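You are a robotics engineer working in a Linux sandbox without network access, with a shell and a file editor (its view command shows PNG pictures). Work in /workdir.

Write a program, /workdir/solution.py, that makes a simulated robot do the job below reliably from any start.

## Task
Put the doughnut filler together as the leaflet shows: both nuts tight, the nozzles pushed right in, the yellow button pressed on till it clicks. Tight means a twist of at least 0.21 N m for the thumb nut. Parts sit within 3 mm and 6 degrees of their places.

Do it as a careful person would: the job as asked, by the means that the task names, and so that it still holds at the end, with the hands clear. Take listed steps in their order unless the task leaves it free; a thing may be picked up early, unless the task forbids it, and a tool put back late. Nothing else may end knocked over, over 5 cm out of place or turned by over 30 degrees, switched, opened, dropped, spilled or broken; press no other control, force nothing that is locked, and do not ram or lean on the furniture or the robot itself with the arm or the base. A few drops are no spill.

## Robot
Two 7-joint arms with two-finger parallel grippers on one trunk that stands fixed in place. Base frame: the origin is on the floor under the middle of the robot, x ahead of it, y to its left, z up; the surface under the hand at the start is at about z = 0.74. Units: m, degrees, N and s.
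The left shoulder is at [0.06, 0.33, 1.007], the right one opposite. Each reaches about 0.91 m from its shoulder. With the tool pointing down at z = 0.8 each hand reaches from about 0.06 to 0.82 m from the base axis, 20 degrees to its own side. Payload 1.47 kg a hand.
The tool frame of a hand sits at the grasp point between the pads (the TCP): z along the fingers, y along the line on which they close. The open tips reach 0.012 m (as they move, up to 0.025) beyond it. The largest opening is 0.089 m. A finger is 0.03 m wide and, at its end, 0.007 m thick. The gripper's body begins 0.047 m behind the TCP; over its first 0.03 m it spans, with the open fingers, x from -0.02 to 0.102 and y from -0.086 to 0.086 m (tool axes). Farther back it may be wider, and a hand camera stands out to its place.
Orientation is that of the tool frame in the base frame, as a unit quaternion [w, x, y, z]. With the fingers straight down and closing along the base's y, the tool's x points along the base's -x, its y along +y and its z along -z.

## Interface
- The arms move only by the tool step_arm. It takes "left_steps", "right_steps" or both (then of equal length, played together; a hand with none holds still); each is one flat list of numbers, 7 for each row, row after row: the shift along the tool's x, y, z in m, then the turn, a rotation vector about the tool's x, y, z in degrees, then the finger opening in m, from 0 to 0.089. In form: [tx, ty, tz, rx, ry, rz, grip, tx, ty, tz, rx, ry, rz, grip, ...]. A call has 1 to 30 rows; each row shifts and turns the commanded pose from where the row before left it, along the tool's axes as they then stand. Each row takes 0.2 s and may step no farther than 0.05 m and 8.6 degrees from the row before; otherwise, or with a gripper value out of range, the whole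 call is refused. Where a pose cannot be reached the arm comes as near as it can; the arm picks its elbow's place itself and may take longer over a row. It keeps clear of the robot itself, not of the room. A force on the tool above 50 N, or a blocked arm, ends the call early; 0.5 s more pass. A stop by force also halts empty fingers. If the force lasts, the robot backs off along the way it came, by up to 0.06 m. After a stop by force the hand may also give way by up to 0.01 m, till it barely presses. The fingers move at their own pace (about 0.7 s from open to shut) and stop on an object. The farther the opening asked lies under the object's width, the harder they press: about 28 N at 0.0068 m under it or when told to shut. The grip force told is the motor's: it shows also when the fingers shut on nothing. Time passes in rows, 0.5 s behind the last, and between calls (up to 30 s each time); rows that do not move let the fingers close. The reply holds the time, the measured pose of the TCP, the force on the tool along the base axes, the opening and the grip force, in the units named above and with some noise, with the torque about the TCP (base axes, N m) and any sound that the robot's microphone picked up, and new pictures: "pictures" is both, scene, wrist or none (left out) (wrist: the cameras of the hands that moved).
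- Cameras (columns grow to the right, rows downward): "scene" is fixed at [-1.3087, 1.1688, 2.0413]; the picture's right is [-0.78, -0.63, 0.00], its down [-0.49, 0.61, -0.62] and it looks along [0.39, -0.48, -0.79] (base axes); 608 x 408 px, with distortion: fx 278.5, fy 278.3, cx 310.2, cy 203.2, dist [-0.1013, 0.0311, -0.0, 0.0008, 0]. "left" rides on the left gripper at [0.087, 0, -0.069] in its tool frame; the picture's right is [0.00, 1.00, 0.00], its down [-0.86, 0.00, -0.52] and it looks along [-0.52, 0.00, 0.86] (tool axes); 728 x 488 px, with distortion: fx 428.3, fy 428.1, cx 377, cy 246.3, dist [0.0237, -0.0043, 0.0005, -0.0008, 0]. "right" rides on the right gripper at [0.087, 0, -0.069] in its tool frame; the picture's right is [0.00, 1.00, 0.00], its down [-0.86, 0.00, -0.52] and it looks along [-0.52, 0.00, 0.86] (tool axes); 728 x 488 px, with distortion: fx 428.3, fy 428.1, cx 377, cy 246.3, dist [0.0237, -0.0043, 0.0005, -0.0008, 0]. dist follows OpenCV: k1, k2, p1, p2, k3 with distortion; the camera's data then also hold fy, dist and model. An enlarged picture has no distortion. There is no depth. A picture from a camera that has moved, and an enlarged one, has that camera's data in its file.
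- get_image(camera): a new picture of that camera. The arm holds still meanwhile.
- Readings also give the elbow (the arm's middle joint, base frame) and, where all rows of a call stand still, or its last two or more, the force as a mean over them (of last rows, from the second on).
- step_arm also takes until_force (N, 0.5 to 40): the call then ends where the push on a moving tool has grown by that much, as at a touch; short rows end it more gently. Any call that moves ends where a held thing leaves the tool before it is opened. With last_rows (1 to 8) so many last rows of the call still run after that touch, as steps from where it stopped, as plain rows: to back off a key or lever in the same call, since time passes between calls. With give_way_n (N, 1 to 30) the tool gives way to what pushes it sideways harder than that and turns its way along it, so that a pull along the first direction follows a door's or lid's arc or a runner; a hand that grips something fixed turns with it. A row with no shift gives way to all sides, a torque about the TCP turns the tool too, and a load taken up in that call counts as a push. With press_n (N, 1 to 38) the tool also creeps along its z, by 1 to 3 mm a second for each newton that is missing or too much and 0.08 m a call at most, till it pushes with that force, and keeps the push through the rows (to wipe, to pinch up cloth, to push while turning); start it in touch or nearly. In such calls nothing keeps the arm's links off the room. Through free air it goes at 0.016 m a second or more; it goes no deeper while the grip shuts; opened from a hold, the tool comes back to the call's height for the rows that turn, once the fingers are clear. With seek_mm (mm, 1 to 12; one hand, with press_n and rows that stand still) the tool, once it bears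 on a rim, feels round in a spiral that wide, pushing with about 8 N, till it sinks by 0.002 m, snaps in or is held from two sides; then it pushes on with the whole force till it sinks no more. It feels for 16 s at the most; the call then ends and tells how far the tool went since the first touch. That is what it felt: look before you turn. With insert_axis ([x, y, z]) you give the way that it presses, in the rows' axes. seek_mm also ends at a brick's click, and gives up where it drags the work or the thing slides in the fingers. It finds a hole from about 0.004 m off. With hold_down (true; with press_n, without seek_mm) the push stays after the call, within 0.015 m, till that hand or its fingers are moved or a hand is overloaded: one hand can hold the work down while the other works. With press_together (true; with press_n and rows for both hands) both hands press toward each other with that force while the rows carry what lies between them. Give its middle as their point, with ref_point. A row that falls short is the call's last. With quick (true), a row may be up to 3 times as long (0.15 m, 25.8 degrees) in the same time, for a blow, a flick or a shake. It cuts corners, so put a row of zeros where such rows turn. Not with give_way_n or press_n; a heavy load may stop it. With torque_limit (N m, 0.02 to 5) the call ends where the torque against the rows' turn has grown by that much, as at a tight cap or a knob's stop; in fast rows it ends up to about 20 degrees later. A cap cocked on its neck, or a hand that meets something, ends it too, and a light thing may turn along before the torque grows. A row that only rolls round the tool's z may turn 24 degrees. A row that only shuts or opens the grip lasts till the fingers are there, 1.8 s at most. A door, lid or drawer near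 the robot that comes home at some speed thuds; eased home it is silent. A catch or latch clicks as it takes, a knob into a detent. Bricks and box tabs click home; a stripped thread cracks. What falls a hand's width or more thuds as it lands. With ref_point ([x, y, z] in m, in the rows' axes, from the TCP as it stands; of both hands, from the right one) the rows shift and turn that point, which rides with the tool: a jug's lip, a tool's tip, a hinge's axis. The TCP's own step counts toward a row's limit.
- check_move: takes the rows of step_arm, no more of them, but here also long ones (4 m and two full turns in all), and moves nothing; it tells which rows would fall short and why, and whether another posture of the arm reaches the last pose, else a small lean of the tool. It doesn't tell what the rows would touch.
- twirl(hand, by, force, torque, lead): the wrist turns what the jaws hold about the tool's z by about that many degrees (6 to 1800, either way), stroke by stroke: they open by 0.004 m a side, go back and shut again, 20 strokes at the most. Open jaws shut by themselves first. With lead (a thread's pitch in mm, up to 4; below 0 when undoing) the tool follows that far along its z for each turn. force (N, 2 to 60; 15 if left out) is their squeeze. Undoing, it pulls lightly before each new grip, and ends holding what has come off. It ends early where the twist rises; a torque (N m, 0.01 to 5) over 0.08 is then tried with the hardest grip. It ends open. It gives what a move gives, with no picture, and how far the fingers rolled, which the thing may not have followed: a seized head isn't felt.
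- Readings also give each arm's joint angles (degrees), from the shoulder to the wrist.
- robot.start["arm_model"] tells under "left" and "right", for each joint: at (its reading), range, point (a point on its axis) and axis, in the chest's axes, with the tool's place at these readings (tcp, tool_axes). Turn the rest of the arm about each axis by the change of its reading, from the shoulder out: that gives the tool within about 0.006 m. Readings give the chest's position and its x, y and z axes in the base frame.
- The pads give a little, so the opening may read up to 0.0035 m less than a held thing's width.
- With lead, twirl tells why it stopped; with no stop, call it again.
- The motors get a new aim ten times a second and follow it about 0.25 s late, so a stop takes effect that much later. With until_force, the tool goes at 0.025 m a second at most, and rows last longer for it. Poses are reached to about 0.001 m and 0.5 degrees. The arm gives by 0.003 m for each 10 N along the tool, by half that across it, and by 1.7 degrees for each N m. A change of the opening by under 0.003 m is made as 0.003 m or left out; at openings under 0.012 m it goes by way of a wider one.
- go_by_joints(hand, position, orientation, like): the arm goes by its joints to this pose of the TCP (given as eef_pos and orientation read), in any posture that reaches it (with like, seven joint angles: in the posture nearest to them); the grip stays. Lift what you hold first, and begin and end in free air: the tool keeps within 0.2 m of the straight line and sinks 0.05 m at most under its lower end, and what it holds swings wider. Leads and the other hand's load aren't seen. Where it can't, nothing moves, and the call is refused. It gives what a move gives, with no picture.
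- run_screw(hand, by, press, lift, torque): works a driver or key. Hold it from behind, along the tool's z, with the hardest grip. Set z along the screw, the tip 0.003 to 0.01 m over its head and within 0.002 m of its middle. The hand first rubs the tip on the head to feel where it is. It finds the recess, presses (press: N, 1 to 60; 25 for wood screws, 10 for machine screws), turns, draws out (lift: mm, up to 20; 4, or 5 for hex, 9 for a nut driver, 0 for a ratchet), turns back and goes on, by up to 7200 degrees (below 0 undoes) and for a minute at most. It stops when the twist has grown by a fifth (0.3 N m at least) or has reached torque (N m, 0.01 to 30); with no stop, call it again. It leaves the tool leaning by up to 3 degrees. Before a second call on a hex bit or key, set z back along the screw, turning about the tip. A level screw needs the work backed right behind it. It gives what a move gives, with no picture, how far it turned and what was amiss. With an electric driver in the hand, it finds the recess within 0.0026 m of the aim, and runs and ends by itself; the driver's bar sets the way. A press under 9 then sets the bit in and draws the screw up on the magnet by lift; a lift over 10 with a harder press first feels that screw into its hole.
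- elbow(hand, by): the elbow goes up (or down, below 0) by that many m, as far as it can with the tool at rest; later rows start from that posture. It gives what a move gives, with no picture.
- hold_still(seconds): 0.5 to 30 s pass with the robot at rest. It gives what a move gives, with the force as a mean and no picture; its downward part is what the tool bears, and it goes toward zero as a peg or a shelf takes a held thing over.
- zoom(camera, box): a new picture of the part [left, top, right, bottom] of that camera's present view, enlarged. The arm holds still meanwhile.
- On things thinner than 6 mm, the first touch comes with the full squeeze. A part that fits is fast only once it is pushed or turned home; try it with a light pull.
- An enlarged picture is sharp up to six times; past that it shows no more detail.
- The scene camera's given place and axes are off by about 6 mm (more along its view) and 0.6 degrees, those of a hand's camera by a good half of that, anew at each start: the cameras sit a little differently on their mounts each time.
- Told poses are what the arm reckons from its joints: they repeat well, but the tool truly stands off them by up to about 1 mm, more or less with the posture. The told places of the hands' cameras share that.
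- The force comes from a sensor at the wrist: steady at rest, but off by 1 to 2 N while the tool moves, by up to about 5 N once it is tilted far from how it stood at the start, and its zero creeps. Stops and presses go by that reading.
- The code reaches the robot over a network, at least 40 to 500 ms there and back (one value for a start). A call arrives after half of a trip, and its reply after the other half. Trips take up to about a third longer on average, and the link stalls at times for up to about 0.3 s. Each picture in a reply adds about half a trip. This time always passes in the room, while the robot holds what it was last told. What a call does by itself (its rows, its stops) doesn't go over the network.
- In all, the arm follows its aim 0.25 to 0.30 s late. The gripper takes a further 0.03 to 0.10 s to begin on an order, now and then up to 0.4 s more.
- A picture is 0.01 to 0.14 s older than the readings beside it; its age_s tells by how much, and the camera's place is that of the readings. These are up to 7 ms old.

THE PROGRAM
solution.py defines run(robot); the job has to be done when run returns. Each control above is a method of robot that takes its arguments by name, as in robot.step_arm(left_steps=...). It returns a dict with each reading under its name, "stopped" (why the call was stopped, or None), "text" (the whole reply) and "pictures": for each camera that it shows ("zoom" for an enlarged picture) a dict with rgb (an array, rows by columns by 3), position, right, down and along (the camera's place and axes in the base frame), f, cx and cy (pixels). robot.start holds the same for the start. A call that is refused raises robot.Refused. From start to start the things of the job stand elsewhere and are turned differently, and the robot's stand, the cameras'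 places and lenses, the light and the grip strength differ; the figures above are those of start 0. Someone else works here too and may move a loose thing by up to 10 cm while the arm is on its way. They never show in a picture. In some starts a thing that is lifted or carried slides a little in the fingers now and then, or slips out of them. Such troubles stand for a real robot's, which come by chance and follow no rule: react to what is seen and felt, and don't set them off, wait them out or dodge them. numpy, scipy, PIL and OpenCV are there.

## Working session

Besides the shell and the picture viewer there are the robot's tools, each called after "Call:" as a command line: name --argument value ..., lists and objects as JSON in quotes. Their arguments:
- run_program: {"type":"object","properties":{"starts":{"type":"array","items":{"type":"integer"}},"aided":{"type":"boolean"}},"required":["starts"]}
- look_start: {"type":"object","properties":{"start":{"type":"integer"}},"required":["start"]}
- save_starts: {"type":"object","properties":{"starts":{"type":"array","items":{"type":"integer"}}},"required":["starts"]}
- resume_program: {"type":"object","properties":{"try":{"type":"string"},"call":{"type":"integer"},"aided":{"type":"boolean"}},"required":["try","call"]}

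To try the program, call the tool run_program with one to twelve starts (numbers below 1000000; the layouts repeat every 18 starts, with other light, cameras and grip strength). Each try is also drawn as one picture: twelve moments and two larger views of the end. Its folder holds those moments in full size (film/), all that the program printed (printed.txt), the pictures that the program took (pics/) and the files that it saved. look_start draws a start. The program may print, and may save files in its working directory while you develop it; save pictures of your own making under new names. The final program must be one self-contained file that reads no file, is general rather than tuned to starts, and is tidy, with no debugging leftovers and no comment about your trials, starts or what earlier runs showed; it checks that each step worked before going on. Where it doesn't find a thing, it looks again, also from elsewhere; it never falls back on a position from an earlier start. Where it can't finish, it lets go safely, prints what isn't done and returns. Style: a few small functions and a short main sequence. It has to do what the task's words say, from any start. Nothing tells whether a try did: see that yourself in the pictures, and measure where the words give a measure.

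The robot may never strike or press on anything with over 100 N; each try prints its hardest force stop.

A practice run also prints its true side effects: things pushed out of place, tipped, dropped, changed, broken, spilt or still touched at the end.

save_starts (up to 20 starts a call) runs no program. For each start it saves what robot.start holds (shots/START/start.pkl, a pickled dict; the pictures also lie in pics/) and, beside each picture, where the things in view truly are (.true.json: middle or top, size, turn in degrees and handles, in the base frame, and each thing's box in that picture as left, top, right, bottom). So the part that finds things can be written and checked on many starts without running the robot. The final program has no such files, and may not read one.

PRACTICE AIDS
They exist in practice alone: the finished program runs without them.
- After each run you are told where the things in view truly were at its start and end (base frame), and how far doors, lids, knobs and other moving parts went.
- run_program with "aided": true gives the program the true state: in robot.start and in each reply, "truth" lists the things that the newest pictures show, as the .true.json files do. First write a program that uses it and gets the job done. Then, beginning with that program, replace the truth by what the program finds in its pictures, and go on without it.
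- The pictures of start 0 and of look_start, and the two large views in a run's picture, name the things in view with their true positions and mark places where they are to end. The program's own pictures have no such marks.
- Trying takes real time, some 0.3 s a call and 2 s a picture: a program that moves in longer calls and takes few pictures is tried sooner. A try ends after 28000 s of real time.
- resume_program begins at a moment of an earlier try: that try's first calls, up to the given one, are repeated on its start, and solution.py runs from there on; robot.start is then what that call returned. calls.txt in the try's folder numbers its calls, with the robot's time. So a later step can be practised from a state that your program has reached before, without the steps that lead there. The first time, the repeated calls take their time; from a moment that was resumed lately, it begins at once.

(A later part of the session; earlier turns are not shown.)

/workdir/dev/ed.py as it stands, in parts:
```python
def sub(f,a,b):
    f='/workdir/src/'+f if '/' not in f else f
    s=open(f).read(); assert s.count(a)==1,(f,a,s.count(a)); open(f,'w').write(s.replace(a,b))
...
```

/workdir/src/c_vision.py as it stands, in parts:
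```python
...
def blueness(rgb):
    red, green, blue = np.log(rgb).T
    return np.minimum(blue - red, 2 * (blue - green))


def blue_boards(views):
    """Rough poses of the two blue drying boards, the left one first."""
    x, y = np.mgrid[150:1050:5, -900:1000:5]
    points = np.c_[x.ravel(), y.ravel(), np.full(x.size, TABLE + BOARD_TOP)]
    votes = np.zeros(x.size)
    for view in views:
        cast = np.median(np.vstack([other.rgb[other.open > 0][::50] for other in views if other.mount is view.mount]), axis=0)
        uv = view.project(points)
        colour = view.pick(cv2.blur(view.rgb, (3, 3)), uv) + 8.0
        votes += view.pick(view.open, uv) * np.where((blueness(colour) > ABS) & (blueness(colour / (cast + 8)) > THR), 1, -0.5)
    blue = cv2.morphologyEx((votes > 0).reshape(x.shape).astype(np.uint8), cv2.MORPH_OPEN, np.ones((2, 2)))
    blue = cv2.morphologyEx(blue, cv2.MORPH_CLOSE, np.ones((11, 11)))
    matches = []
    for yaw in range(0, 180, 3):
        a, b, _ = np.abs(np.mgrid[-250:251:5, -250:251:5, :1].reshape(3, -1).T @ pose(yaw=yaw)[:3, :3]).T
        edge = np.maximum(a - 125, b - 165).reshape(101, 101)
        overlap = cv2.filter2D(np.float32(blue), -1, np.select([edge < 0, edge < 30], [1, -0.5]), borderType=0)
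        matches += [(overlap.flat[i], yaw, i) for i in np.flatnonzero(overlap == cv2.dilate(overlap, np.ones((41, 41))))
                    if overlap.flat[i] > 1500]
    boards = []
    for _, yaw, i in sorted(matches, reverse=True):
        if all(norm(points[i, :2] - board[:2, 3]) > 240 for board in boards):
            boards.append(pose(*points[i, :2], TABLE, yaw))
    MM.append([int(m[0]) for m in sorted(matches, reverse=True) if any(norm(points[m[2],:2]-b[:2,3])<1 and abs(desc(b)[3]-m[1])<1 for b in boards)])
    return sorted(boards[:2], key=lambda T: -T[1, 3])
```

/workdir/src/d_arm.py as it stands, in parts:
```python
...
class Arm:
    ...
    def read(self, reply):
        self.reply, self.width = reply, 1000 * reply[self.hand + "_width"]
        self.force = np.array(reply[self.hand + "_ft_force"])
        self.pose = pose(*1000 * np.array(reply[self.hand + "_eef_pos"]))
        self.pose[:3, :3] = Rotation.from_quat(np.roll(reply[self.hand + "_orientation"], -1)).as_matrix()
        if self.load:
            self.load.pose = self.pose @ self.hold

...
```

```bash
cd /workdir && cat src/g_task.py src/z_dev.py; cat dev/mk.py dev/ed.py
```

```text
# ---------------------------------------------------------------- handling

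SIDEWAYS = np.array([0, 1.5, 0, 0, 0, 1.0])     # how closing fingers shift a part, in the tool frame
SLIDING = np.array([3, 0.3, 3, 0.3, 4, 0.3])    # how it can slide between them
CLOSE = np.array([1.5, 1.5, 0.7, 0, 0, 0.5])    # how far the filler may be off its last known place
PLAY = np.array([0.7, 0.7, 0, 0, 0, 0.3])       # the play of a part on its seat
PITCH, TIGHT = 1.25, 0.3


def take(bench, part, plan):
    """Hovers over a part, makes sure of where it is, and grips it."""
    arm, expected = plan.arm, part.pose
    arm.opening = opening_for(part)
    bench.travel(arm, expected @ plan.grasp @ pose(z=-HOVER))
    turn = 4 if part.name.startswith("nut") else part.ways <= 2 or expected[2, 2] < 0.99
    view = arm.look()
    quality = fit([part], [view], FLAT * [1, 1, 1, 1, 1, turn], bench.things())
    note("pick", part.name, arm.hand, "lean %.0f" % np.degrees(np.arccos(-arm.pose[2, 2].clip(-1, 1))), "view", view.index, "q %.2f" % quality, "moved", desc(inv(expected) @ part.pose))  #DEV
    if quality < 0.2:
        part.pose = expected
        if part not in bench.found:
            raise Setback(f"the {part.name} is not where it was")
    T = part.pose @ plan.grasp
    arm.go(T @ pose(z=-30))
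    arm.feel(T, 5, 8)
    if arm.off(T) > 3:
        note("  met", arm.reply["stopped"], desc(inv(T) @ arm.pose))  #DEV
        raise Setback(f"the fingers met something on the way to the {part.name}")
    arm.grip(part.width - 8)
    note("  gripped", arm.width, arm.reply[arm.hand + "_grasp_force"], "force", arm.force, "off", desc(inv(T) @ arm.pose))  #DEV
    if not arm.grips(part) or arm.width > part.width + 8:
        raise Setback(f"the {part.name} is not between the fingers")
    arm.load, arm.hold, arm.origin = part, inv(arm.pose) @ part.pose, None


def pick_up(bench, part, plan):
    take(bench, part, plan)
    arm = plan.arm
    view = arm.look()
    before = arm.hold  #DEV
    fit([part], [view], SIDEWAYS, frame=arm.pose, held=True)
    arm.hold, arm.origin = inv(arm.pose) @ part.pose, part.pose
    quality = fit([part], [view], SLIDING / 2, frame=arm.pose, held=True)
    arm.seen = inv(arm.pose) @ part.pose
    note("  held view", view.index, "q %.2f" % quality, "side", desc(arm.hold @ inv(before)), "seen", desc(arm.seen @ inv(arm.hold)))  #DEV
    arm.go(shifted(arm.aim, 30 * UP), 10)
    note("  lifted", arm.width, "force", arm.force)  #DEV


def release(arm):
    """Opens the fingers and draws the hand back along them."""
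    if arm.load:
        part, arm.load = arm.load, None
        arm.grip(opening_for(part))
    arm.go(arm.aim @ pose(z=-HOVER), 17)


def set_down(arm):
    """Lowers the held part till it rests on something, and lets go of it."""
    height = carry(arm.load.pose, arm.load.hull)[:, 2].min() - TABLE
    arm.feel(shifted(arm.aim, -UP * (height + 3)), 5, 5)
    release(arm)


def lay_down(bench, arm, place):
    over = shifted(place @ inv(arm.hold), 25 * UP)
    bench.carry_over(arm, over)
    arm.go(over, 15)
    set_down(arm)


def check_hold(arm, view):
    """Allows for the held part having slid in the fingers."""
    part = arm.load
    part.pose = arm.pose @ arm.seen
    unmoved = fit([part], [view], np.full(6, 0.02), frame=arm.pose, held=True)
    quality = fit([part], [view], SLIDING, frame=arm.pose, held=True)
    seen = inv(arm.pose) @ part.pose
    slid = norm(carry(seen, part.hull) - carry(arm.seen, part.hull), axis=1).max()
    note("  hold view", view.index, "q %.2f %.2f" % (unmoved, quality), "slid %.1f" % slid, desc(seen @ inv(arm.seen)))  #DEV
    if quality > unmoved + 0.15 and slid > 1.5:
        arm.hold, arm.seen = seen @ inv(arm.seen) @ arm.hold, seen
    part.pose = arm.pose @ arm.hold


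def check_machine(bench, views, others=()):
    """Corrects the filler's place by these pictures, if they show enough of it."""
    known = [body.pose for body in bench.machine]
    for body in bench.machine:
        body.pose = shifted(body.pose, (TABLE - known[0][2, 3]) * UP)
    quality = fit(bench.machine, views, CLOSE, others, least=60)
    note("  machine view", [view.index for view in views], "q %.2f" % quality, "moved", desc(inv(known[0]) @ bench.machine[0].pose)[:4])  #DEV
    if quality < 0.22:
        for body, place in zip(bench.machine, known):
            body.pose = place
        if bench.machine[0] not in bench.found:
            raise Setback("the filler is not where it was")


def line_up(bench, arm, step, way):
    """Brings the held part before its seat and looks at both; returns the tool pose that seats it."""
    def home():
        return seat_of(bench, step) @ way @ inv(arm.hold)

    bench.carry_over(arm, shifted(home(), approach_of(bench, step)))
    views = []
    for _ in range(2):
        views.append(arm.look())
        check_machine(bench, views)
        before = seat_of(bench, step)  #DEV
        if bench.parts[step.host] is not bench.machine[0]:
            quality = fit([bench.parts[step.host]], views, PLAY, bench.machine, least=30)
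            note("  host q %.2f" % quality, "moved", desc(inv(before) @ seat_of(bench, step))[:4])  #DEV
        check_hold(arm, views[-1])
        over = shifted(home(), approach_of(bench, step))
        if arm.off(over) < 5:
            break
        arm.go(over, 15)
    return home()


def press(arm, axis, force, rows=np.zeros((10, 6)), **options):
    """Pushes against the axis with this force, through these rows."""
    arm.play(rows, press_n=force, insert_axis=(-axis @ arm.pose[:3, :3]).tolist(), **options)


def waggle(arm, axis):
    """Turns a long part to and fro under a light push, for when only one of its ends has gone in."""
    turns = np.diff(np.r_[0, np.sin(np.arange(1, 17) * np.pi / 4) * np.linspace(0.5, 1.5, 16)])
    press(arm, axis, 5, [np.r_[0, 0, 0, turn * axis @ arm.pose[:3, :3]] for turn in turns])


def peck(arm, axis):
    """Taps round the spot where a tall part has landed on a rim, till it sinks."""
    start = arm.pose
    along = unit(np.cross(axis, start[:3, 1]))
    for a, b in sorted(itertools.product((0, 3, -3, 6, -6), (0, 2.5, -2.5)), key=lambda ab: np.hypot(ab[0], 1.5 * ab[1]))[1:]:
        over = shifted(start, a * along + b * np.cross(along, axis) + 3 * axis)
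        arm.follow([shifted(arm.aim, 4 * axis), over, over])
        arm.feel(shifted(over, -11 * axis), 1.5, 4)
        note("    peck", a, b, "%.1f" % ((start - arm.pose)[:3, 3] @ axis))  #DEV
        if (start - arm.pose)[:3, 3] @ axis > 5.5:
            return


def insert(arm, step, home, axis):
    """Slides the held part on, feeling round for the way where it catches; says whether it got there."""
    def short():
        return (arm.pose - home)[:3, 3] @ axis

    def state(what):  #DEV
        note("  " + what, bool(arm.reply["stopped"]), "short %.1f" % short(), "off", desc(inv(shifted(home, axis * short())) @ arm.pose), arm.force, arm.reply[arm.hand + "_moment"], arm.heard)  #DEV
    long = arm.load.ways <= 2
    arm.go(shifted(home, axis * (step.travel - step.left + 4)), 10)
    for leeway in (2, 3, 4):
        arm.feel(shifted(arm.aim, -axis * (short() + 1.5)), 2.5, 5)
        state("lowered")  #DEV
        if short() > step.travel - 4 and arm.load.name == "hopper":
            peck(arm, axis)
            state("pecked")  #DEV
        elif short() > leeway:
            press(arm, axis, 6 if long else 9, np.zeros((2, 6)), seek_mm=4)
            state("sought")  #DEV
        if short() > leeway and long:
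            waggle(arm, axis)
            state("waggled")  #DEV
        if arm.off(shifted(home, axis * short())) > (3.5 if long else 11):
            break
        if short() < leeway:
            return True
    return False


def place(bench, step):
    """Takes a part to its seat, if need be by way of a better rest, and enters it there."""
    part = bench.parts[step.part]
    for _ in range(3):
        plan = plan_step(bench, step)
        if plan:
            break
        plan = plan_relay(bench, step)
        note("relay to", desc(plan.target))  #DEV
        pick_up(bench, part, plan)
        lay_down(bench, plan.arm, plan.target)
        find(bench, part)
    else:
        raise Setback(f"no hand can bring the {part.name} to its place")
    arm, way, axis = plan.arm, inv(seat_of(bench, step)) @ plan.target, seat_of(bench, step)[:3, 2]
    pick_up(bench, part, plan)
    for _ in range(3):
        home = line_up(bench, arm, step, way)
        if insert(arm, step, home, axis):
            arm.origin = None
            return arm
        arm.go(shifted(arm.aim, axis * (step.travel + 15 - (arm.pose - home)[:3, 3] @ axis)), 10)
    raise Setback(f"the {part.name} does not go on")


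def hold_entered(bench, step):
    plan = plan_hold(bench, step)
    if plan is None:
        raise Setback(f"no hand can get at the {step.part}")
    take(bench, bench.parts[step.part], plan)
    return plan.arm


def screw_down(bench, step, arm):
    """Turns a nut that sits on its stud till it is tight."""
    if arm and arm.pose[2, 2] > -0.999:
        release(arm)
    if not (arm and arm.load):
        arm = hold_entered(bench, step)
    nut, arm.load, rolled = arm.load, None, 0
    start, left = arm.pose[:3, 3], np.clip(misfit(bench, step)[1], 0, step.left)
    arm.opening = opening_for(nut) - 5
    if NOTWIRL: nut.pose = shifted(nut.pose, 0 * UP); arm.grip(43); return arm  #DEV
    while rolled < 3600:
        stopped = arm.call("twirl", hand=arm.hand, by=720, force=20, torque=TIGHT, lead=PITCH)
        rolled += abs(arm.reply["fingers rolled"])
        note("  twirled", odd(arm), "at", arm.pose[:3, 3] - start, arm.width, arm.force)  #DEV
        arm.opening = arm.width
        if stopped:
            break
        yaw = np.degrees(np.arctan2(-arm.pose[0, 1], arm.pose[1, 1]))
        arm.go(pose(*start - UP * min(left, rolled * PITCH / 360), yaw) @ DOWN, 2)
    if "torque" not in (stopped or ""):
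        raise Setback(f"the {nut.name} did not get tight ({stopped})")
    return arm


def push_in(bench, step, arm):
    """Pushes an entered nozzle right in."""
    arm = arm or hold_entered(bench, step)
    for force in (10, 14, 18):
        press(arm, seat_of(bench, step)[:3, 2], force)
        note("  pushed", force, odd(arm)[:150], np.array(misfit(bench, step)), arm.force)  #DEV
        if misfit(bench, step)[1] < 1.5:
            break
    return arm


def click_on(bench, step, arm):
    """Presses on the entered button with shut fingers till it clicks."""
    if arm:
        release(arm)
    button, plan = bench.parts[step.part], plan_hold(bench, step)
    if plan is None:
        raise Setback("no hand can get at the button")
    arm, T = plan.arm, button.pose @ plan.grasp
    tips = carry(T, gripper(0).hull)
    T = shifted(T, [*button.centre()[:2], button.top()] - tips[tips[:, 2] < tips[:, 2].min() + 1].mean(0))
    arm.opening = 0
    bench.travel(arm, shifted(T, 25 * UP))
    arm.feel(shifted(T, -6 * UP), 2.5, 5)
    note("  touched", odd(arm)[:100], desc(inv(T) @ arm.pose), arm.force)  #DEV
    for force in (20, 30, 38, 38):
        if not any("snap" in hand.heard for hand in bench.arms):
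            press(arm, UP, force)
            note("  pressed", force, odd(arm)[:100], desc(inv(T) @ arm.pose), arm.force, [k for k in arm.reply if "hear" in k])  #DEV
    if not any("snap" in hand.heard for hand in bench.arms):
        print("The button was pressed as hard as the hand can, but no click was heard.")
    arm.go(shifted(T, 25 * UP), 8)
    arm.opening = opening_for(button)
    return arm


FASTENINGS = {"nut": screw_down, "nozzle": push_in, "button": click_on}


def is_seated(bench, step, leeway):
    side, short, turn = misfit(bench, step)
    if NOTWIRL and "nut" in step.part: short -= 7.3  #DEV
    return np.hypot(side, short) < leeway and turn < leeway * (2 if bench.parts[step.part].ways > 2 else 1)


def check_seat(bench, arm, step):
    """Looks whether the part that the hand has just left sits in its place; a doubt gets more pictures."""
    part, views = bench.parts[step.part], [arm.look()]
    way = inv(seat_of(bench, step)) @ nearest_way(part, seat_of(bench, step))
    if NOTWIRL and "nut" in step.part: way = way @ pose(z=7.3)  #DEV
    slack = np.array([0.7, 0.7, 4, 2, 2, 15 if part.name.startswith("nut") else 0.7])
    for turns, leeway in (((), 2), ((-90, 0, 90), 2.8)):
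        views += bench.look_at(arm, seat_of(bench, step)[:3, 3], turns, 1000)
        part.pose = seat_of(bench, step) @ way
        check_machine(bench, views, [part])
        part.pose = seat_of(bench, step) @ way
        quality = fit([part], views, slack, bench.machine, frame=part.pose)
        note("  placed view", [view.index for view in views], "q %.2f" % quality, "misfit", np.array(misfit(bench, step)))  #DEV
        if quality > 0.25 and is_seated(bench, step, leeway):
            part.pose = seat_of(bench, step) @ way
            fit([part], views, PLAY, bench.machine)
            return
    raise Setback(f"the {part.name} does not sit in its place")


def fit_part(bench, step):
    """Does one step of the leaflet, from wherever its part now is."""
    fasten, arm = FASTENINGS.get(step.part.split()[0]), None
    side, short, turn = misfit(bench, step)
    if not (side < 3.5 and turn < 8 and short < step.travel - 2 if fasten else is_seated(bench, step, 2.8)):
        arm = place(bench, step)
    if fasten:
        arm = fasten(bench, step, arm)
    if arm:
        release(arm)
        check_seat(bench, arm, step)
    bench.machine.append(bench.parts[step.part])


def let_go(bench):
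    """Frees both hands, whatever they were doing, and lifts them clear."""
    for arm in bench.arms:
        with contextlib.suppress(Setback):
            if arm.load and arm.origin is not None:
                lay_down(bench, arm, arm.origin)
        with contextlib.suppress(Setback):
            if arm.load and arm.origin is not None:
                set_down(arm)
        with contextlib.suppress(Setback):
            if arm.load or arm.pose[2, 3] < bench.ceiling():
                arm.load = None
                arm.grip(max(arm.opening, arm.width + 8))
                release(arm)
        with contextlib.suppress(Setback):
            bench.rise(arm)


def attempt(bench, part, action, tries=5):
    """Does something with a part; after a setback, lets go, finds things anew and tries again."""
    bench.found.clear()
    for arm in bench.arms:
        arm.heard = ""
    for count in range(tries):
        try:
            if count:
                find(bench, part)
            return action()
        except Setback as setback:
            print(f"{part.name}: {setback}")
            note("SETBACK", setback, desc(part.pose))  #DEV
            let_go(bench)
            if "filler" in str(setback):
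                find(bench, bench.machine[0])
    raise Setback(f"the {part.name} could not be dealt with")


def pull_needed(bench):
    """The shift toward the robot that brings the base within reach for all steps."""
    base, front = bench.machine[0], -unit(sum(board.pose[:3, 1] for board in bench.boards))
    room = min((board.pose - base.pose)[:3, 3] @ front for board in bench.boards) + 105
    counts = {}
    for distance in np.arange(0, max(room, 1), 15):
        counts[distance] = steps_out_of_reach(bench, shifted(base.pose, front * distance))
        if counts[distance] == 0:
            break
    note("pull", "room", room, {int(k): v for k, v in counts.items()})  #DEV
    return front * min(counts, key=counts.get)


def bring_base_near(bench):
    """Slides the base by its plinth, in short strokes, while it stands too far off to be worked on."""
    base = bench.machine[0]
    for _ in range(3):
        start, shift = base.pose, pull_needed(bench)
        if not shift.any():
            return
        shift = unit(shift) * min(norm(shift) + 15, 50)
        plan = plan_move(bench, base, [shifted(start, shift)])
        if plan is None:
            raise Setback("no hand can pull the base nearer")
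        try:
            take(bench, base, plan)
            plan.arm.follow(plan.arm.path(shifted(plan.arm.aim, shift), 6))
            note("  pulled", plan.arm.reply["stopped"], plan.arm.force, plan.arm.width, desc(inv(shifted(start, shift)) @ base.pose))  #DEV
            release(plan.arm)
        finally:
            base.pose = shifted(start, (base.pose - start)[:3, 3] * [1, 1, 0])
        find(bench, base)


def run(robot):
    bench = Bench(robot)
    try:
        survey(bench)
        checkpoint(bench, "survey")  #DEV
        attempt(bench, bench.parts["base"], functools.partial(bring_base_near, bench))
        for step in STEPS:
            checkpoint(bench, step.part)  #DEV
            attempt(bench, bench.parts[step.part], functools.partial(fit_part, bench, step))
    except Setback as setback:
        missing = [step.part for step in STEPS if bench.parts[step.part] not in bench.machine]
        print(f"Not finished: {setback}. Still to be fitted: {', '.join(missing)}.")
    finally:
        let_go(bench)


# ---- dev only
import pickle, time, traceback
np.set_printoptions(precision=2, suppress=True, linewidth=200)
LOG = []; FEAT = []; FINDS = []
def desc(T):
    import warnings; warnings.simplefilter('ignore')
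    return np.r_[T[:3, 3], Rotation.from_matrix(T[:3, :3]).as_euler('ZYX', degrees=True)]
_look = Arm.look
def look(self):
    v = _look(self)
    pic = dict(self.reply['pictures'][self.hand]); pic['rgb'] = None
    LOG.append(dict(hand=self.hand, pic=pic, pose=self.pose, width=self.width, mount=self.mount.copy(), t=self.reply['time_s'],
                    load=self.load and self.load.name, hold=self.hold, seen=self.seen, truth=self.reply.get('truth'),
                    poses={n: p.pose for n, p in BENCH[0].parts.items()}, boards=[b.pose for b in BENCH[0].boards], machine=[p.name for p in BENCH[0].machine]))
    v.index = len(LOG) - 1
    return v
def odd(arm):
    return ' | '.join(l for l in arm.reply['text'].splitlines() if not l.startswith(('left_', 'right_', 'chest', 'time_s')) and 'joints allow' not in l)
Arm.look = look
BENCH = []
_init = Bench.__init__
def init(self, robot): _init(self, robot); BENCH[:] = [self]
Bench.__init__ = init
def save_log(): pickle.dump(LOG, open('log.pkl', 'wb')); pickle.dump(FINDS, open('finds.pkl', 'wb'))
NOTES = []
def note(*a):
    if not NOTES: NOTES.append(open('notes.txt', 'w'))
    print('[%d %.0fs]' % (CALLS[0], NOW[0]), *a, flush=True, file=NOTES[0])
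CALLS, NOW, CKPT = [0], [0.0], {}
class Counted:
    def __init__(s, robot): s._r = robot; s.start = robot.start; s.Refused = robot.Refused
    def __getattr__(s, n):
        f = getattr(s._r, n)
        def g(**k):
            CALLS[0] += 1
            r = f(**k); NOW[0] = r.get('time_s', NOW[0])
            if 'left_eef_pos' in r: s.last = CALLS[0]
            return r
        return g
def checkpoint(bench, name):
    CKPT[name] = dict(call=CALLS[0], poses={n: p.pose for n, p in bench.parts.items()}, boards=[b.pose for b in bench.boards],
                      machine=[p.name for p in bench.machine], arms=[(a.mount.copy(), a.opening, a.load and a.load.name, a.hold) for a in bench.arms])
    pickle.dump(CKPT, open('ckpt.pkl', 'wb')); save_log(); note('==', name, time.strftime('%H:%M:%S'), 'cpu %.0f' % time.process_time())
def restore(bench, c):
    CALLS[0] = c['call']
    for n, T in c['poses'].items(): bench.parts[n].pose = T
    for b, T in zip(bench.boards, c['boards']): b.pose = T
    bench.machine = [bench.parts[n] for n in c['machine']]
    for a, (m, o, l, h) in zip(bench.arms, c['arms']): a.mount[:] = m; a.opening = o; a.load = l and bench.parts[l]; a.hold = h
RESUME = None
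# usage: mk.py driver [UPTO] [run ckptname]
import sys,glob,pickle,base64,subprocess
src=''.join(open(f).read() for f in sorted(glob.glob('/workdir/src/[a-y]_*.py')))
if sys.argv[1]=='final':
    src=''.join(l for l in src.splitlines(True) if not l.rstrip().endswith('#DEV'))
else:
    src+=open('/workdir/src/z_dev.py').read()+open(f'/workdir/dev/{sys.argv[1]}.py').read()
    src+=f"\nUPTO={sys.argv[2] if len(sys.argv)>2 else 99}\n"
    if len(sys.argv)>3:
        c=pickle.load(open(glob.glob(f'/workdir/runs/{sys.argv[3]}*/ckpt.pkl')[0],'rb'))[sys.argv[4]]
        src+=f"import base64\nRESUME=pickle.loads(base64.b64decode({base64.b64encode(pickle.dumps(c))!r}))\n"
        print('resume at call',c['call'])
open('/workdir/solution.py','w').write(src)
subprocess.run(['python3','-c','import solution'],cwd='/workdir')
def sub(f,a,b):
    f='/workdir/src/'+f if '/' not in f else f
    s=open(f).read(); assert s.count(a)==1,(f,a,s.count(a)); open(f,'w').write(s.replace(a,b))
def cut(f,a,b,new):
    f='/workdir/src/'+f
    s=open(f).read(); i=s.index(a); j=s.index(b,i) if b else len(s); open(f,'w').write(s[:i]+new+s[j:])
```

```bash
cd /workdir && cat > /tmp/e.py <<'EOF'
exec(open('/workdir/dev/ed.py').read())
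sub('c_vision.py','> ABS) & (blueness(colour / (cast + 8)) > THR)','> 0.08) & (blueness(colour / (cast + 8)) > 0.18)')
s=open('/workdir/src/c_vision.py').read()
s=''.join(l for l in s.splitlines(True) if 'MM.append' not in l)
open('/workdir/src/c_vision.py','w').write(s)
EOF
python3 /tmp/e.py; grep -n "ABS\|THR\|MM\." src/*.py; cat dev/r6.py dev/r4.py dev/t.py dev/lay.py dev/mock.py dev/pr.sh; ls runs | tail -15; ls start0 start0/pics; ls dev
```

```text
# plain driver: the real run(), with logging, optional resume
RESUME=None; NOTWIRL=False
def DROP(arm,poses): return False
_run=run
def run(robot):
    try:
        if RESUME:
            bench=Bench(Counted(robot)); restore(bench,RESUME)
            bench.keep_out.append(Body([Box(600, 10, z, z + 31) for z in range(0, 310, 31)], bench.boards[0].pose @ pose(20, 200, roll=-25)))
            for step in STEPS[:UPTO]:
                if bench.parts[step.part] in bench.machine: continue
                checkpoint(bench,step.part); attempt(bench,bench.parts[step.part],lambda: fit_part(bench,step))
            let_go(bench)
        else: _run(Counted(robot))
    except Exception: traceback.print_exc(); note('CRASH')
    checkpoint(BENCH[0],'end')
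import zlib
RESUME=None; NOTWIRL=True; RNG=[None]; DROPPED=set(); FINDS=[]; PDROP=0.4
NAMES={'base':'doughnut filler base','pan':'drip pan','block':'pump block','valve':'red valve','sleeve':'green sleeve','gasket':'gasket','plate':'head plate','nut':'thumb nut','nozzle':'filling nozzle','plunger':'plunger','button':'plunger button','hopper':'custard hopper','lid':'hopper lid'}
def DROP(arm,poses):
    part=arm.load
    if part.name in DROPPED or arm.origin is None: return False
    DROPPED.add(part.name)
    if RNG[0].random()>PDROP: return False
    k=max(2,int(RNG[0].uniform(0.05,1.0)*len(poses)))
    arm.follow(poses[1:k]); arm.load=None; note('  TEST DROP',part.name,'at %d/%d'%(k,len(poses)),desc(part.pose))
    arm.grip(part.width+6)
    raise Setback(f"the {part.name} slipped out of the fingers (test)")
def truth_of(bench,part):
    ts=[t for t in LOG[-1]['truth'] or [] if t['name']==NAMES[part.name.split()[0]]]
    twin=[p for p in bench.parts.values() if p is not part and p.name.split()[0]==part.name.split()[0]]
    if twin and len(ts)>1: ts.sort(key=lambda t:-norm(1000*np.array(t['centre'])-twin[0].centre()))
    elif twin and ts and norm(1000*np.array(ts[0]['centre'])-twin[0].centre())<8: ts=[]
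    return ts[0] if ts else None
def seeded(bench,part,views,t):
    c,tilt=1000*np.array(t['centre']),t['tilt']; others=bench.things(part,*(bench.machine if part in bench.machine else ()))
    if part.name.startswith('nozzle'): Rs=[pose(yaw=a,pitch=p) for a in range(0,360,10) for p in (0,15,30,45,60,75,85,90,95,105,120,135,150,165,180)]
    elif part.ways>2: Rs=[pose(yaw=a,pitch=tilt) for a in (range(0,360,8) if 2<tilt<178 else [0])]
    elif tilt<3: Rs=[pose(yaw=t['yaw'])]
    elif tilt<45: Rs=[pose(yaw=a,pitch=tilt)@pose(yaw=t['yaw']-a) for a in range(0,360,10)]
    else: Rs=[pose(yaw=a,pitch=tilt)@pose(yaw=b) for a in range(0,360,6) for b in (0,90,180,270)]
    G=scan(part,views,[shifted(R,c-carry(R,part.middle)) for R in Rs],2,2)[:5]; found=[]
    for s,part.pose in G:
        if part.name=='base': q=fit([part],views,FLAT,others)
        else: fit([part],views,LOOSE/3,others); q=fit([part],views,LOOSE/5,others)
        found.append((np.nan_to_num(q)-0.02*norm(part.centre()-c),q,part.pose))
    _,q,part.pose=max(found,key=lambda f:f[0])
    if tilt<2 and not part.name.startswith('nozzle'):
        R=pose(yaw=desc(part.pose)[3]); part.pose=shifted(R,np.r_[part.centre()[:2],c[2]]-carry(R,part.middle)); q=fit([part],views,FLAT,others)
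    note('  SEEDED',part.name,[v.index for v in views],'q %.2f'%q,desc(part.pose),'tilt',tilt,'dc',part.centre()-c,'clear %.1f'%clearance(part,part.pose,others))
def find(bench,part):
    last=part.pose; spot=part.centre()
    for _ in range(3):
        spot[2]=TABLE+BOARD_TOP
        arm=min(bench.arms,key=lambda arm:norm(shoulder(arm.side)-spot))
        if not arm.load: arm.grip(WIDE)
        views=bench.look_at(arm,spot,(-90,0,90),1000)
        t=truth_of(bench,part)
        rec=dict(part=part.name,views=[v.index for v in views],spot=spot.copy(),last=last,truth=t,pose=None); FINDS.append(rec); pickle.dump(FINDS,open('finds.pkl','wb')); save_log()
        if t is None: note('  no truth'); spot=bench.machine[0].centre()*[0.8,1,1]; continue
        c=1000*np.array(t['centre'])
        note('  truth',part.name,c,t['yaw'],t['tilt'],'dist %.0f'%norm((c-spot)[:2]))
        if c[2]<700: raise Setback('on the floor')
        if views and norm((c-spot)[:2])<150:
            seeded(bench,part,views,t); rec['pose']=part.pose; pickle.dump(FINDS,open('finds.pkl','wb'))
            for rider in bench.machine[1:] if part is bench.machine[0] else (): rider.pose=part.pose@inv(last)@rider.pose
            return
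        spot=c+np.r_[RNG[0].uniform(-60,60,2),0]
    raise Setback(f"the {part.name} was not found")
def run(robot):
    global NOTWIRL
    seed=zlib.crc32(np.ascontiguousarray(robot.start['pictures']['left']['rgb']).tobytes()); RNG[0]=np.random.default_rng(seed)
    NOTWIRL=RNG[0].random()>0.25; note('NOTWIRL',NOTWIRL)
    bench=Bench(Counted(robot))
    try:
        if RESUME: restore(bench,RESUME)
        else:
            survey(bench)
            for a in bench.arms: note(a.hand,a.mount)
            note('base',desc(bench.parts['base'].pose))
            checkpoint(bench,'survey')
            attempt(bench,bench.machine[0],lambda: bring_base_near(bench),3)
        for step in STEPS[:UPTO]:
            part=bench.parts[step.part]
            if part in bench.machine: continue
            checkpoint(bench,step.part)
            for a in bench.arms: a.heard=''
            try: attempt(bench,part,lambda: fit_part(bench,step),3)
            except Setback as e:
                note('GAVE UP',e)
                if step.part in('block','sleeve','plunger','hopper'): break
            if NOW[0]>1700: break
        checkpoint(bench,'end')
    except Exception as e: traceback.print_exc(); note('CRASH',e)
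    finally:
        save_log()
        try:
            let_go(bench)
            bench.look_at(min(bench.arms,key=lambda a:norm(shoulder(a.side)-bench.machine[0].centre())),bench.machine[0].centre(),(-90,0,90),1000); save_log()
        except Exception: traceback.print_exc()
import pickle,time,json,glob,sys,warnings
warnings.simplefilter('ignore')
for f in sorted(glob.glob('/workdir/src/[a-y]_*.py')): exec(open(f).read())
def note(*a): print(*a)
FEAT=[]; FINDS=[]
np.set_printoptions(precision=2,suppress=True,linewidth=200)
def desc(T): return np.r_[T[:3,3],Rotation.from_matrix(T[:3,:3]).as_euler('ZYX',degrees=True)]
def overlay(view,bodies,sc=2,crop=False,masked=True,others=None):
    im=cv2.resize(view.rgb[:,:,::-1],None,fx=sc,fy=sc,interpolation=cv2.INTER_CUBIC); U=[]
    cs,_=cv2.findContours(cv2.resize(view.open,None,fx=sc,fy=sc,interpolation=cv2.INTER_NEAREST),cv2.RETR_LIST,cv2.CHAIN_APPROX_SIMPLE); cv2.drawContours(im,cs,-1,(255,0,255),1)
    for b in bodies:
        P,m,E=view.probe(b,others or bodies,not masked); miss=np.where(E[:,np.abs(OFFSETS)<0.9].max(1,initial=0)>0.3,0,9)
        for u,d in zip(view.project(P)*sc+(sc-1)/2,miss):
            cv2.circle(im,tuple(int(a) for a in np.round(u)),1 if sc<4 else 2,(0,255,0) if abs(d)<0.9 else (0,0,255),-1); U.append(u)
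    if crop and U:
        U=np.array(U); a=np.maximum(U.min(0)-15*sc,0).astype(int); b=(U.max(0)+15*sc).astype(int); im=im[a[1]:b[1],a[0]:b[0]]
    return im[::-1,::-1]
def tile(ims,cols,W=880,H=590,out='/workdir/dev/a.png'):
    o=[]
    for im in ims:
        k=min(W/im.shape[1],H/im.shape[0]); im=cv2.resize(im,(int(im.shape[1]*k),int(im.shape[0]*k)),interpolation=cv2.INTER_AREA); c=np.zeros((H,W,3),np.uint8); c[:im.shape[0],:im.shape[1]]=im; o.append(c)
    while len(o)%cols: o.append(o[0]*0)
    cv2.imwrite(out,np.vstack([np.hstack(o[i:i+cols]) for i in range(0,len(o),cols)]))
PARTS=make_parts()
def mkview(e,mount=None):
    pic=dict(e['pic']); pic['rgb']=cv2.imread(e['file'])[:,:,::-1] if pic['rgb'] is None else cv2.imdecode(pic['rgb'],1)
    bl=[carry(e['pose']@s.at,s.edges(4.0)[:,:3]) for s in gripper_solids(e['width'])[:8]]
    if e['load']: bl.append(carry(e['pose']@e['hold'],PARTS[e['load']].hull))
    return View(pic,e['mount'].copy() if mount is None else mount,bl)
def loadlog(run):
    d=glob.glob(f'/workdir/runs/{run}/')[0]; L=pickle.load(open(d+'log.pkl','rb'))
    for e,f in zip(L,sorted([f for f in glob.glob(d+'pics/*.png') if '/000_' not in f],key=lambda f:int(f.split('/')[-1].split('_')[0]))): e['file']=f
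    return L
class FakeRobot:
    start=pickle.load(open('/workdir/shots/0/start.pkl','rb'))
def replay_survey(run):
    L=loadlog(run); bench=Bench(FakeRobot); A={a.hand:a for a in bench.arms}
    V={a:[mkview(e,a.mount) for e in L if e['boards'][0] is None and e['hand']==a.hand] for a in bench.arms}
    read_survey(bench,V)
    return L,bench,V
def scene_of(e):
    B=[]
    for n,T in e['poses'].items():
        if T is not None: PARTS[n].pose=T; B.append(PARTS[n])
    return B
def show(run,idx,cols=3,W=660,H=443,names=None,sc=2,crop=False,nxt=1):
    L=loadlog(run); ims=[]
    for i in idx:
        e=L[i]; v=mkview(e); later=L[min(i+nxt,len(L)-1)]
        B=scene_of(later)
        if e['load']: PARTS[e['load']].pose=e['pose']@(later['hold'] if later['load']==e['load'] else e['hold'])
        im=overlay(v,[b for b in B if names is None or b.name in names],sc,crop,others=B).copy()
        cv2.putText(im,str(i),(10,50),0,1.6,(0,255,255),3); ims.append(im)
    tile(ims,cols,W,H)
def show2(run,items,cols=3,W=620,H=520,sc=4,nxt=1):
    """items: (index, names); held parts are drawn unmasked"""
    L=loadlog(run); ims=[]
    for i,names in items:
        e=L[i]; v=mkview(e); later=L[min(i+nxt,len(L)-1)]; B=scene_of(later if nxt else e)
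        held=e['load'] in names
        if e['load']: PARTS[e['load']].pose=e['pose']@e['hold']
        im=overlay(v,[b for b in B if b.name in names],sc,True,masked=not held,others=B).copy()
        k=min(W/im.shape[1],H/im.shape[0]); cv2.putText(im,str(i),(10,int(30/k)),0,1/k,(0,255,255),int(2/k)+1); ims.append(im)
    tile(ims,cols,W,H)
exec(open('/workdir/dev/t.py').read())
def layout(s):
    th={}
    for f in glob.glob(f'/workdir/shots/{s}/pics/*.true.json'):
        for t in json.load(open(f))['things']: th[t['name']]=t
    bench=Bench(FakeRobot)
    def P(n): t=th[n]; return pose(t['centre'][0]*1000,t['centre'][1]*1000,t['foot_top_z'][0]*1000,t['yaw'])
    bench.parts['base'].pose=P('doughnut filler base')
    bench.boards[0].pose=P('pump block')@inv(RESTS[0]['block'])
    for n,k in (('drip pan','pan'),('hopper lid','lid'),('plunger button','button')):
        if n in th: bench.boards[1].pose=P(n)@inv(RESTS[1][k]); break
    for b,r in zip(bench.boards,RESTS):
        for n,T in r.items(): bench.parts[n].pose=b.pose@T
    bench.keep_out.append(Body([Box(600, 10, z, z + 31) for z in range(0, 310, 31)], bench.boards[0].pose @ pose(20, 200, roll=-25)))
    return bench,th
def lean(T): return round(np.degrees(np.arccos(np.clip(-T[2,2],-1,1))))
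def plans(bench):
    out=[]; keep={n:p.pose for n,p in bench.parts.items()}
    for st in STEPS:
        part=bench.parts[st.part]; p=plan_step(bench,st)
        out.append(f"{st.part[:4]}{st.part[-1] if st.part[-1] in '12' else ''}:"+(f"{p.arm.hand[0]}{lean(part.pose@p.grasp)}/{lean(p.target@p.grasp)}({p.cost:.1f})" if p else 'NONE'))
        part.pose=seat_of(bench,st)
    for n,T in keep.items(): bench.parts[n].pose=T
    return ' '.join(out)
if __name__=='__main__':
  print({n:len(p.grasps) for n,p in PARTS.items()})
  for s in map(int,sys.argv[1:]):
    bench,th=layout(s); t=time.time()
    print(s,desc(bench.parts['base'].pose)[[0,1,3]].round(),plans(bench),round(time.time()-t),flush=True)
# kinematic dry run: python3 dev/mock.py layout...
exec(open('/workdir/dev/lay.py').read().split("if __name__")[0])
import traceback
NOTWIRL=False; VERB='-v' in sys.argv
def DROP(arm,poses): return False
def odd(arm): return ''
def checkpoint(*a): pass
def note(*a):
    if VERB or str(a[0]).startswith(('  carry by','relay','pull','  SETB')): print(*a)
class Dummy: index=0
def fit(*a,**k): return 0.8
def find(bench,part):
    if part.name!='base': part.pose=shifted(part.pose,UP*(TABLE+BOARD_TOP-carry(part.pose,part.hull)[:,2].min()))
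class Mock:
    class Refused(Exception): pass
    def __init__(s,bench):
        s.b=bench; s.T={a.hand:a.pose for a in bench.arms}; s.w={a.hand:89. for a in bench.arms}; s.t=0; s.q={h:list(FakeRobot.start[h+'_joint angles']) for h in s.T}; s.calls=0
    def reply(s,stopped=None,text=''):
        s.calls+=1; s.t+=0.7
        r=dict(stopped=stopped,text=text,time_s=s.t); r['fingers rolled']=900
        for h,T in s.T.items():
            q,_=posture(1 if h=='left' else -1,T)
            if q is not None: s.q[h]=list(q)
            r.update({h+'_eef_pos':T[:3,3]/1000,h+'_orientation':np.roll(Rotation.from_matrix(T[:3,:3]).as_quat(),1),h+'_width':s.w[h]/1000,h+'_ft_force':[0,0,0],h+'_moment':[0,0,0],h+'_grasp_force':0,h+'_joint angles':s.q[h]})
        return r
    def step_arm(s,left_steps=None,right_steps=None,pictures=None,**o):
        h='left' if left_steps else 'right'; rows=np.reshape(left_steps or right_steps,(-1,7)); assert 1<=len(rows)<=30
        for r in rows:
            assert norm(r[:3])<=0.05 and (norm(r[3:6])<=8.6 or (norm(r[3:5])<1e-6 and abs(r[5])<24)),r
            s.T[h]=s.T[h]@twisted(np.r_[r[:3]*1000,r[3:6]]); s.t+=0.2
        p=min(s.b.parts.values(),key=lambda p:p.distance(s.T[h][None,:3,3]+s.T[h][None,:3,2]*(fingertip(p.width)-3))[0])
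        a=s.b.arms[h=='right']; p=a.load or p
        s.w[h]=max(rows[-1,6]*1000,p.width if (a.load or p.distance(s.T[h][None,:3,3]+s.T[h][None,:3,2]*(fingertip(p.width)-3))[0]<30) else 0)
        return s.reply(text='heard: snap' if o.get('press_n',0)>=20 else '')
    def go_by_joints(s,hand,position,orientation,like):
        T=pose(*1000*np.array(position)); T[:3,:3]=Rotation.from_quat(np.roll(orientation,-1)).as_matrix(); s.T[hand]=T; s.t+=4; return s.reply()
    def twirl(s,hand,**k): s.t+=150; s.w[hand]=42; return s.reply('the twist at the wrist rose to the torque asked for')
Arm.look=lambda s:(s.play(np.zeros((1,6)),s.aim),Dummy())[1]
if __name__=='__main__':
  for n in [int(a) for a in sys.argv[1:] if a[0]!='-']:
    bench,th=layout(n); m=Mock(bench); t=time.time()
    for a in bench.arms: a.robot=m
    try:
        attempt(bench,bench.machine[0],lambda: bring_base_near(bench),2)
        for st in STEPS: attempt(bench,bench.parts[st.part],lambda: fit_part(bench,st),2)
        let_go(bench)
    except Exception: traceback.print_exc()
    print('layout',n,'sim %.0f calls %d cpu %.0f'%(m.t,m.calls,time.time()-t),flush=True)
#!/bin/bash
# short form of a run's notes: pr.sh run from to [width]
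d=$(ls -d /workdir/runs/$1); f=$d/notes.txt; [ -f $f ] || f=$d/printed.txt
sed -n "/== ${2:-survey}/,/== ${3:-end}/p" $f | grep -vE '^(left|right|chest)[_ ]|^time_s|  find ' | sed -E 's/; the commanded pose[^s]*(still|as far along as the tool got|is now the measured one)?//; s/the force on the tool changed by as much as was asked/FORCE/; s/ now lies on the row.s line, as far along as the tool got//; s/ +/ /g' | cut -c1-${4:-170}
018_start34
019_start13
020_start13
021_start36
021_start37
021_start39
021_start40
021_start41
021_start43
021_start44
021_start46
021_start47
021_start49
021_start50
021_start51
start0:
pics

start0/pics:
000_left.json
000_left.png
000_right.json
000_right.png
000_scene.json
000_scene.png
a.png
b.png
ba.py
build.sh
c.png
cal13.pkl
calv.py
corr_left.npy
corr_right.npy
dims.py
ed.py
f2.py
fitdims.py
geo.py
kin.py
lay.py
lib0.py
m1.py
m2.py
m3.py
m4.py
mem.log
mk.py
mock.py
mont.py
o1.txt
o2.txt
ov0.png
ov1.png
ov2.png
pr.sh
r1.py
r2.py
r3.py
r4.py
r5.py
r6.py
t.py
t1.py
t2.py
t3.py
t4.py
t5.py
t6.py
t7.py
w1.py
w2.py
w3.py
w4.py
w5.py
x1.py
x2.py
x3.py
x4.py
x5.py
x6.py
y1.py
z1.py
z2.py
```

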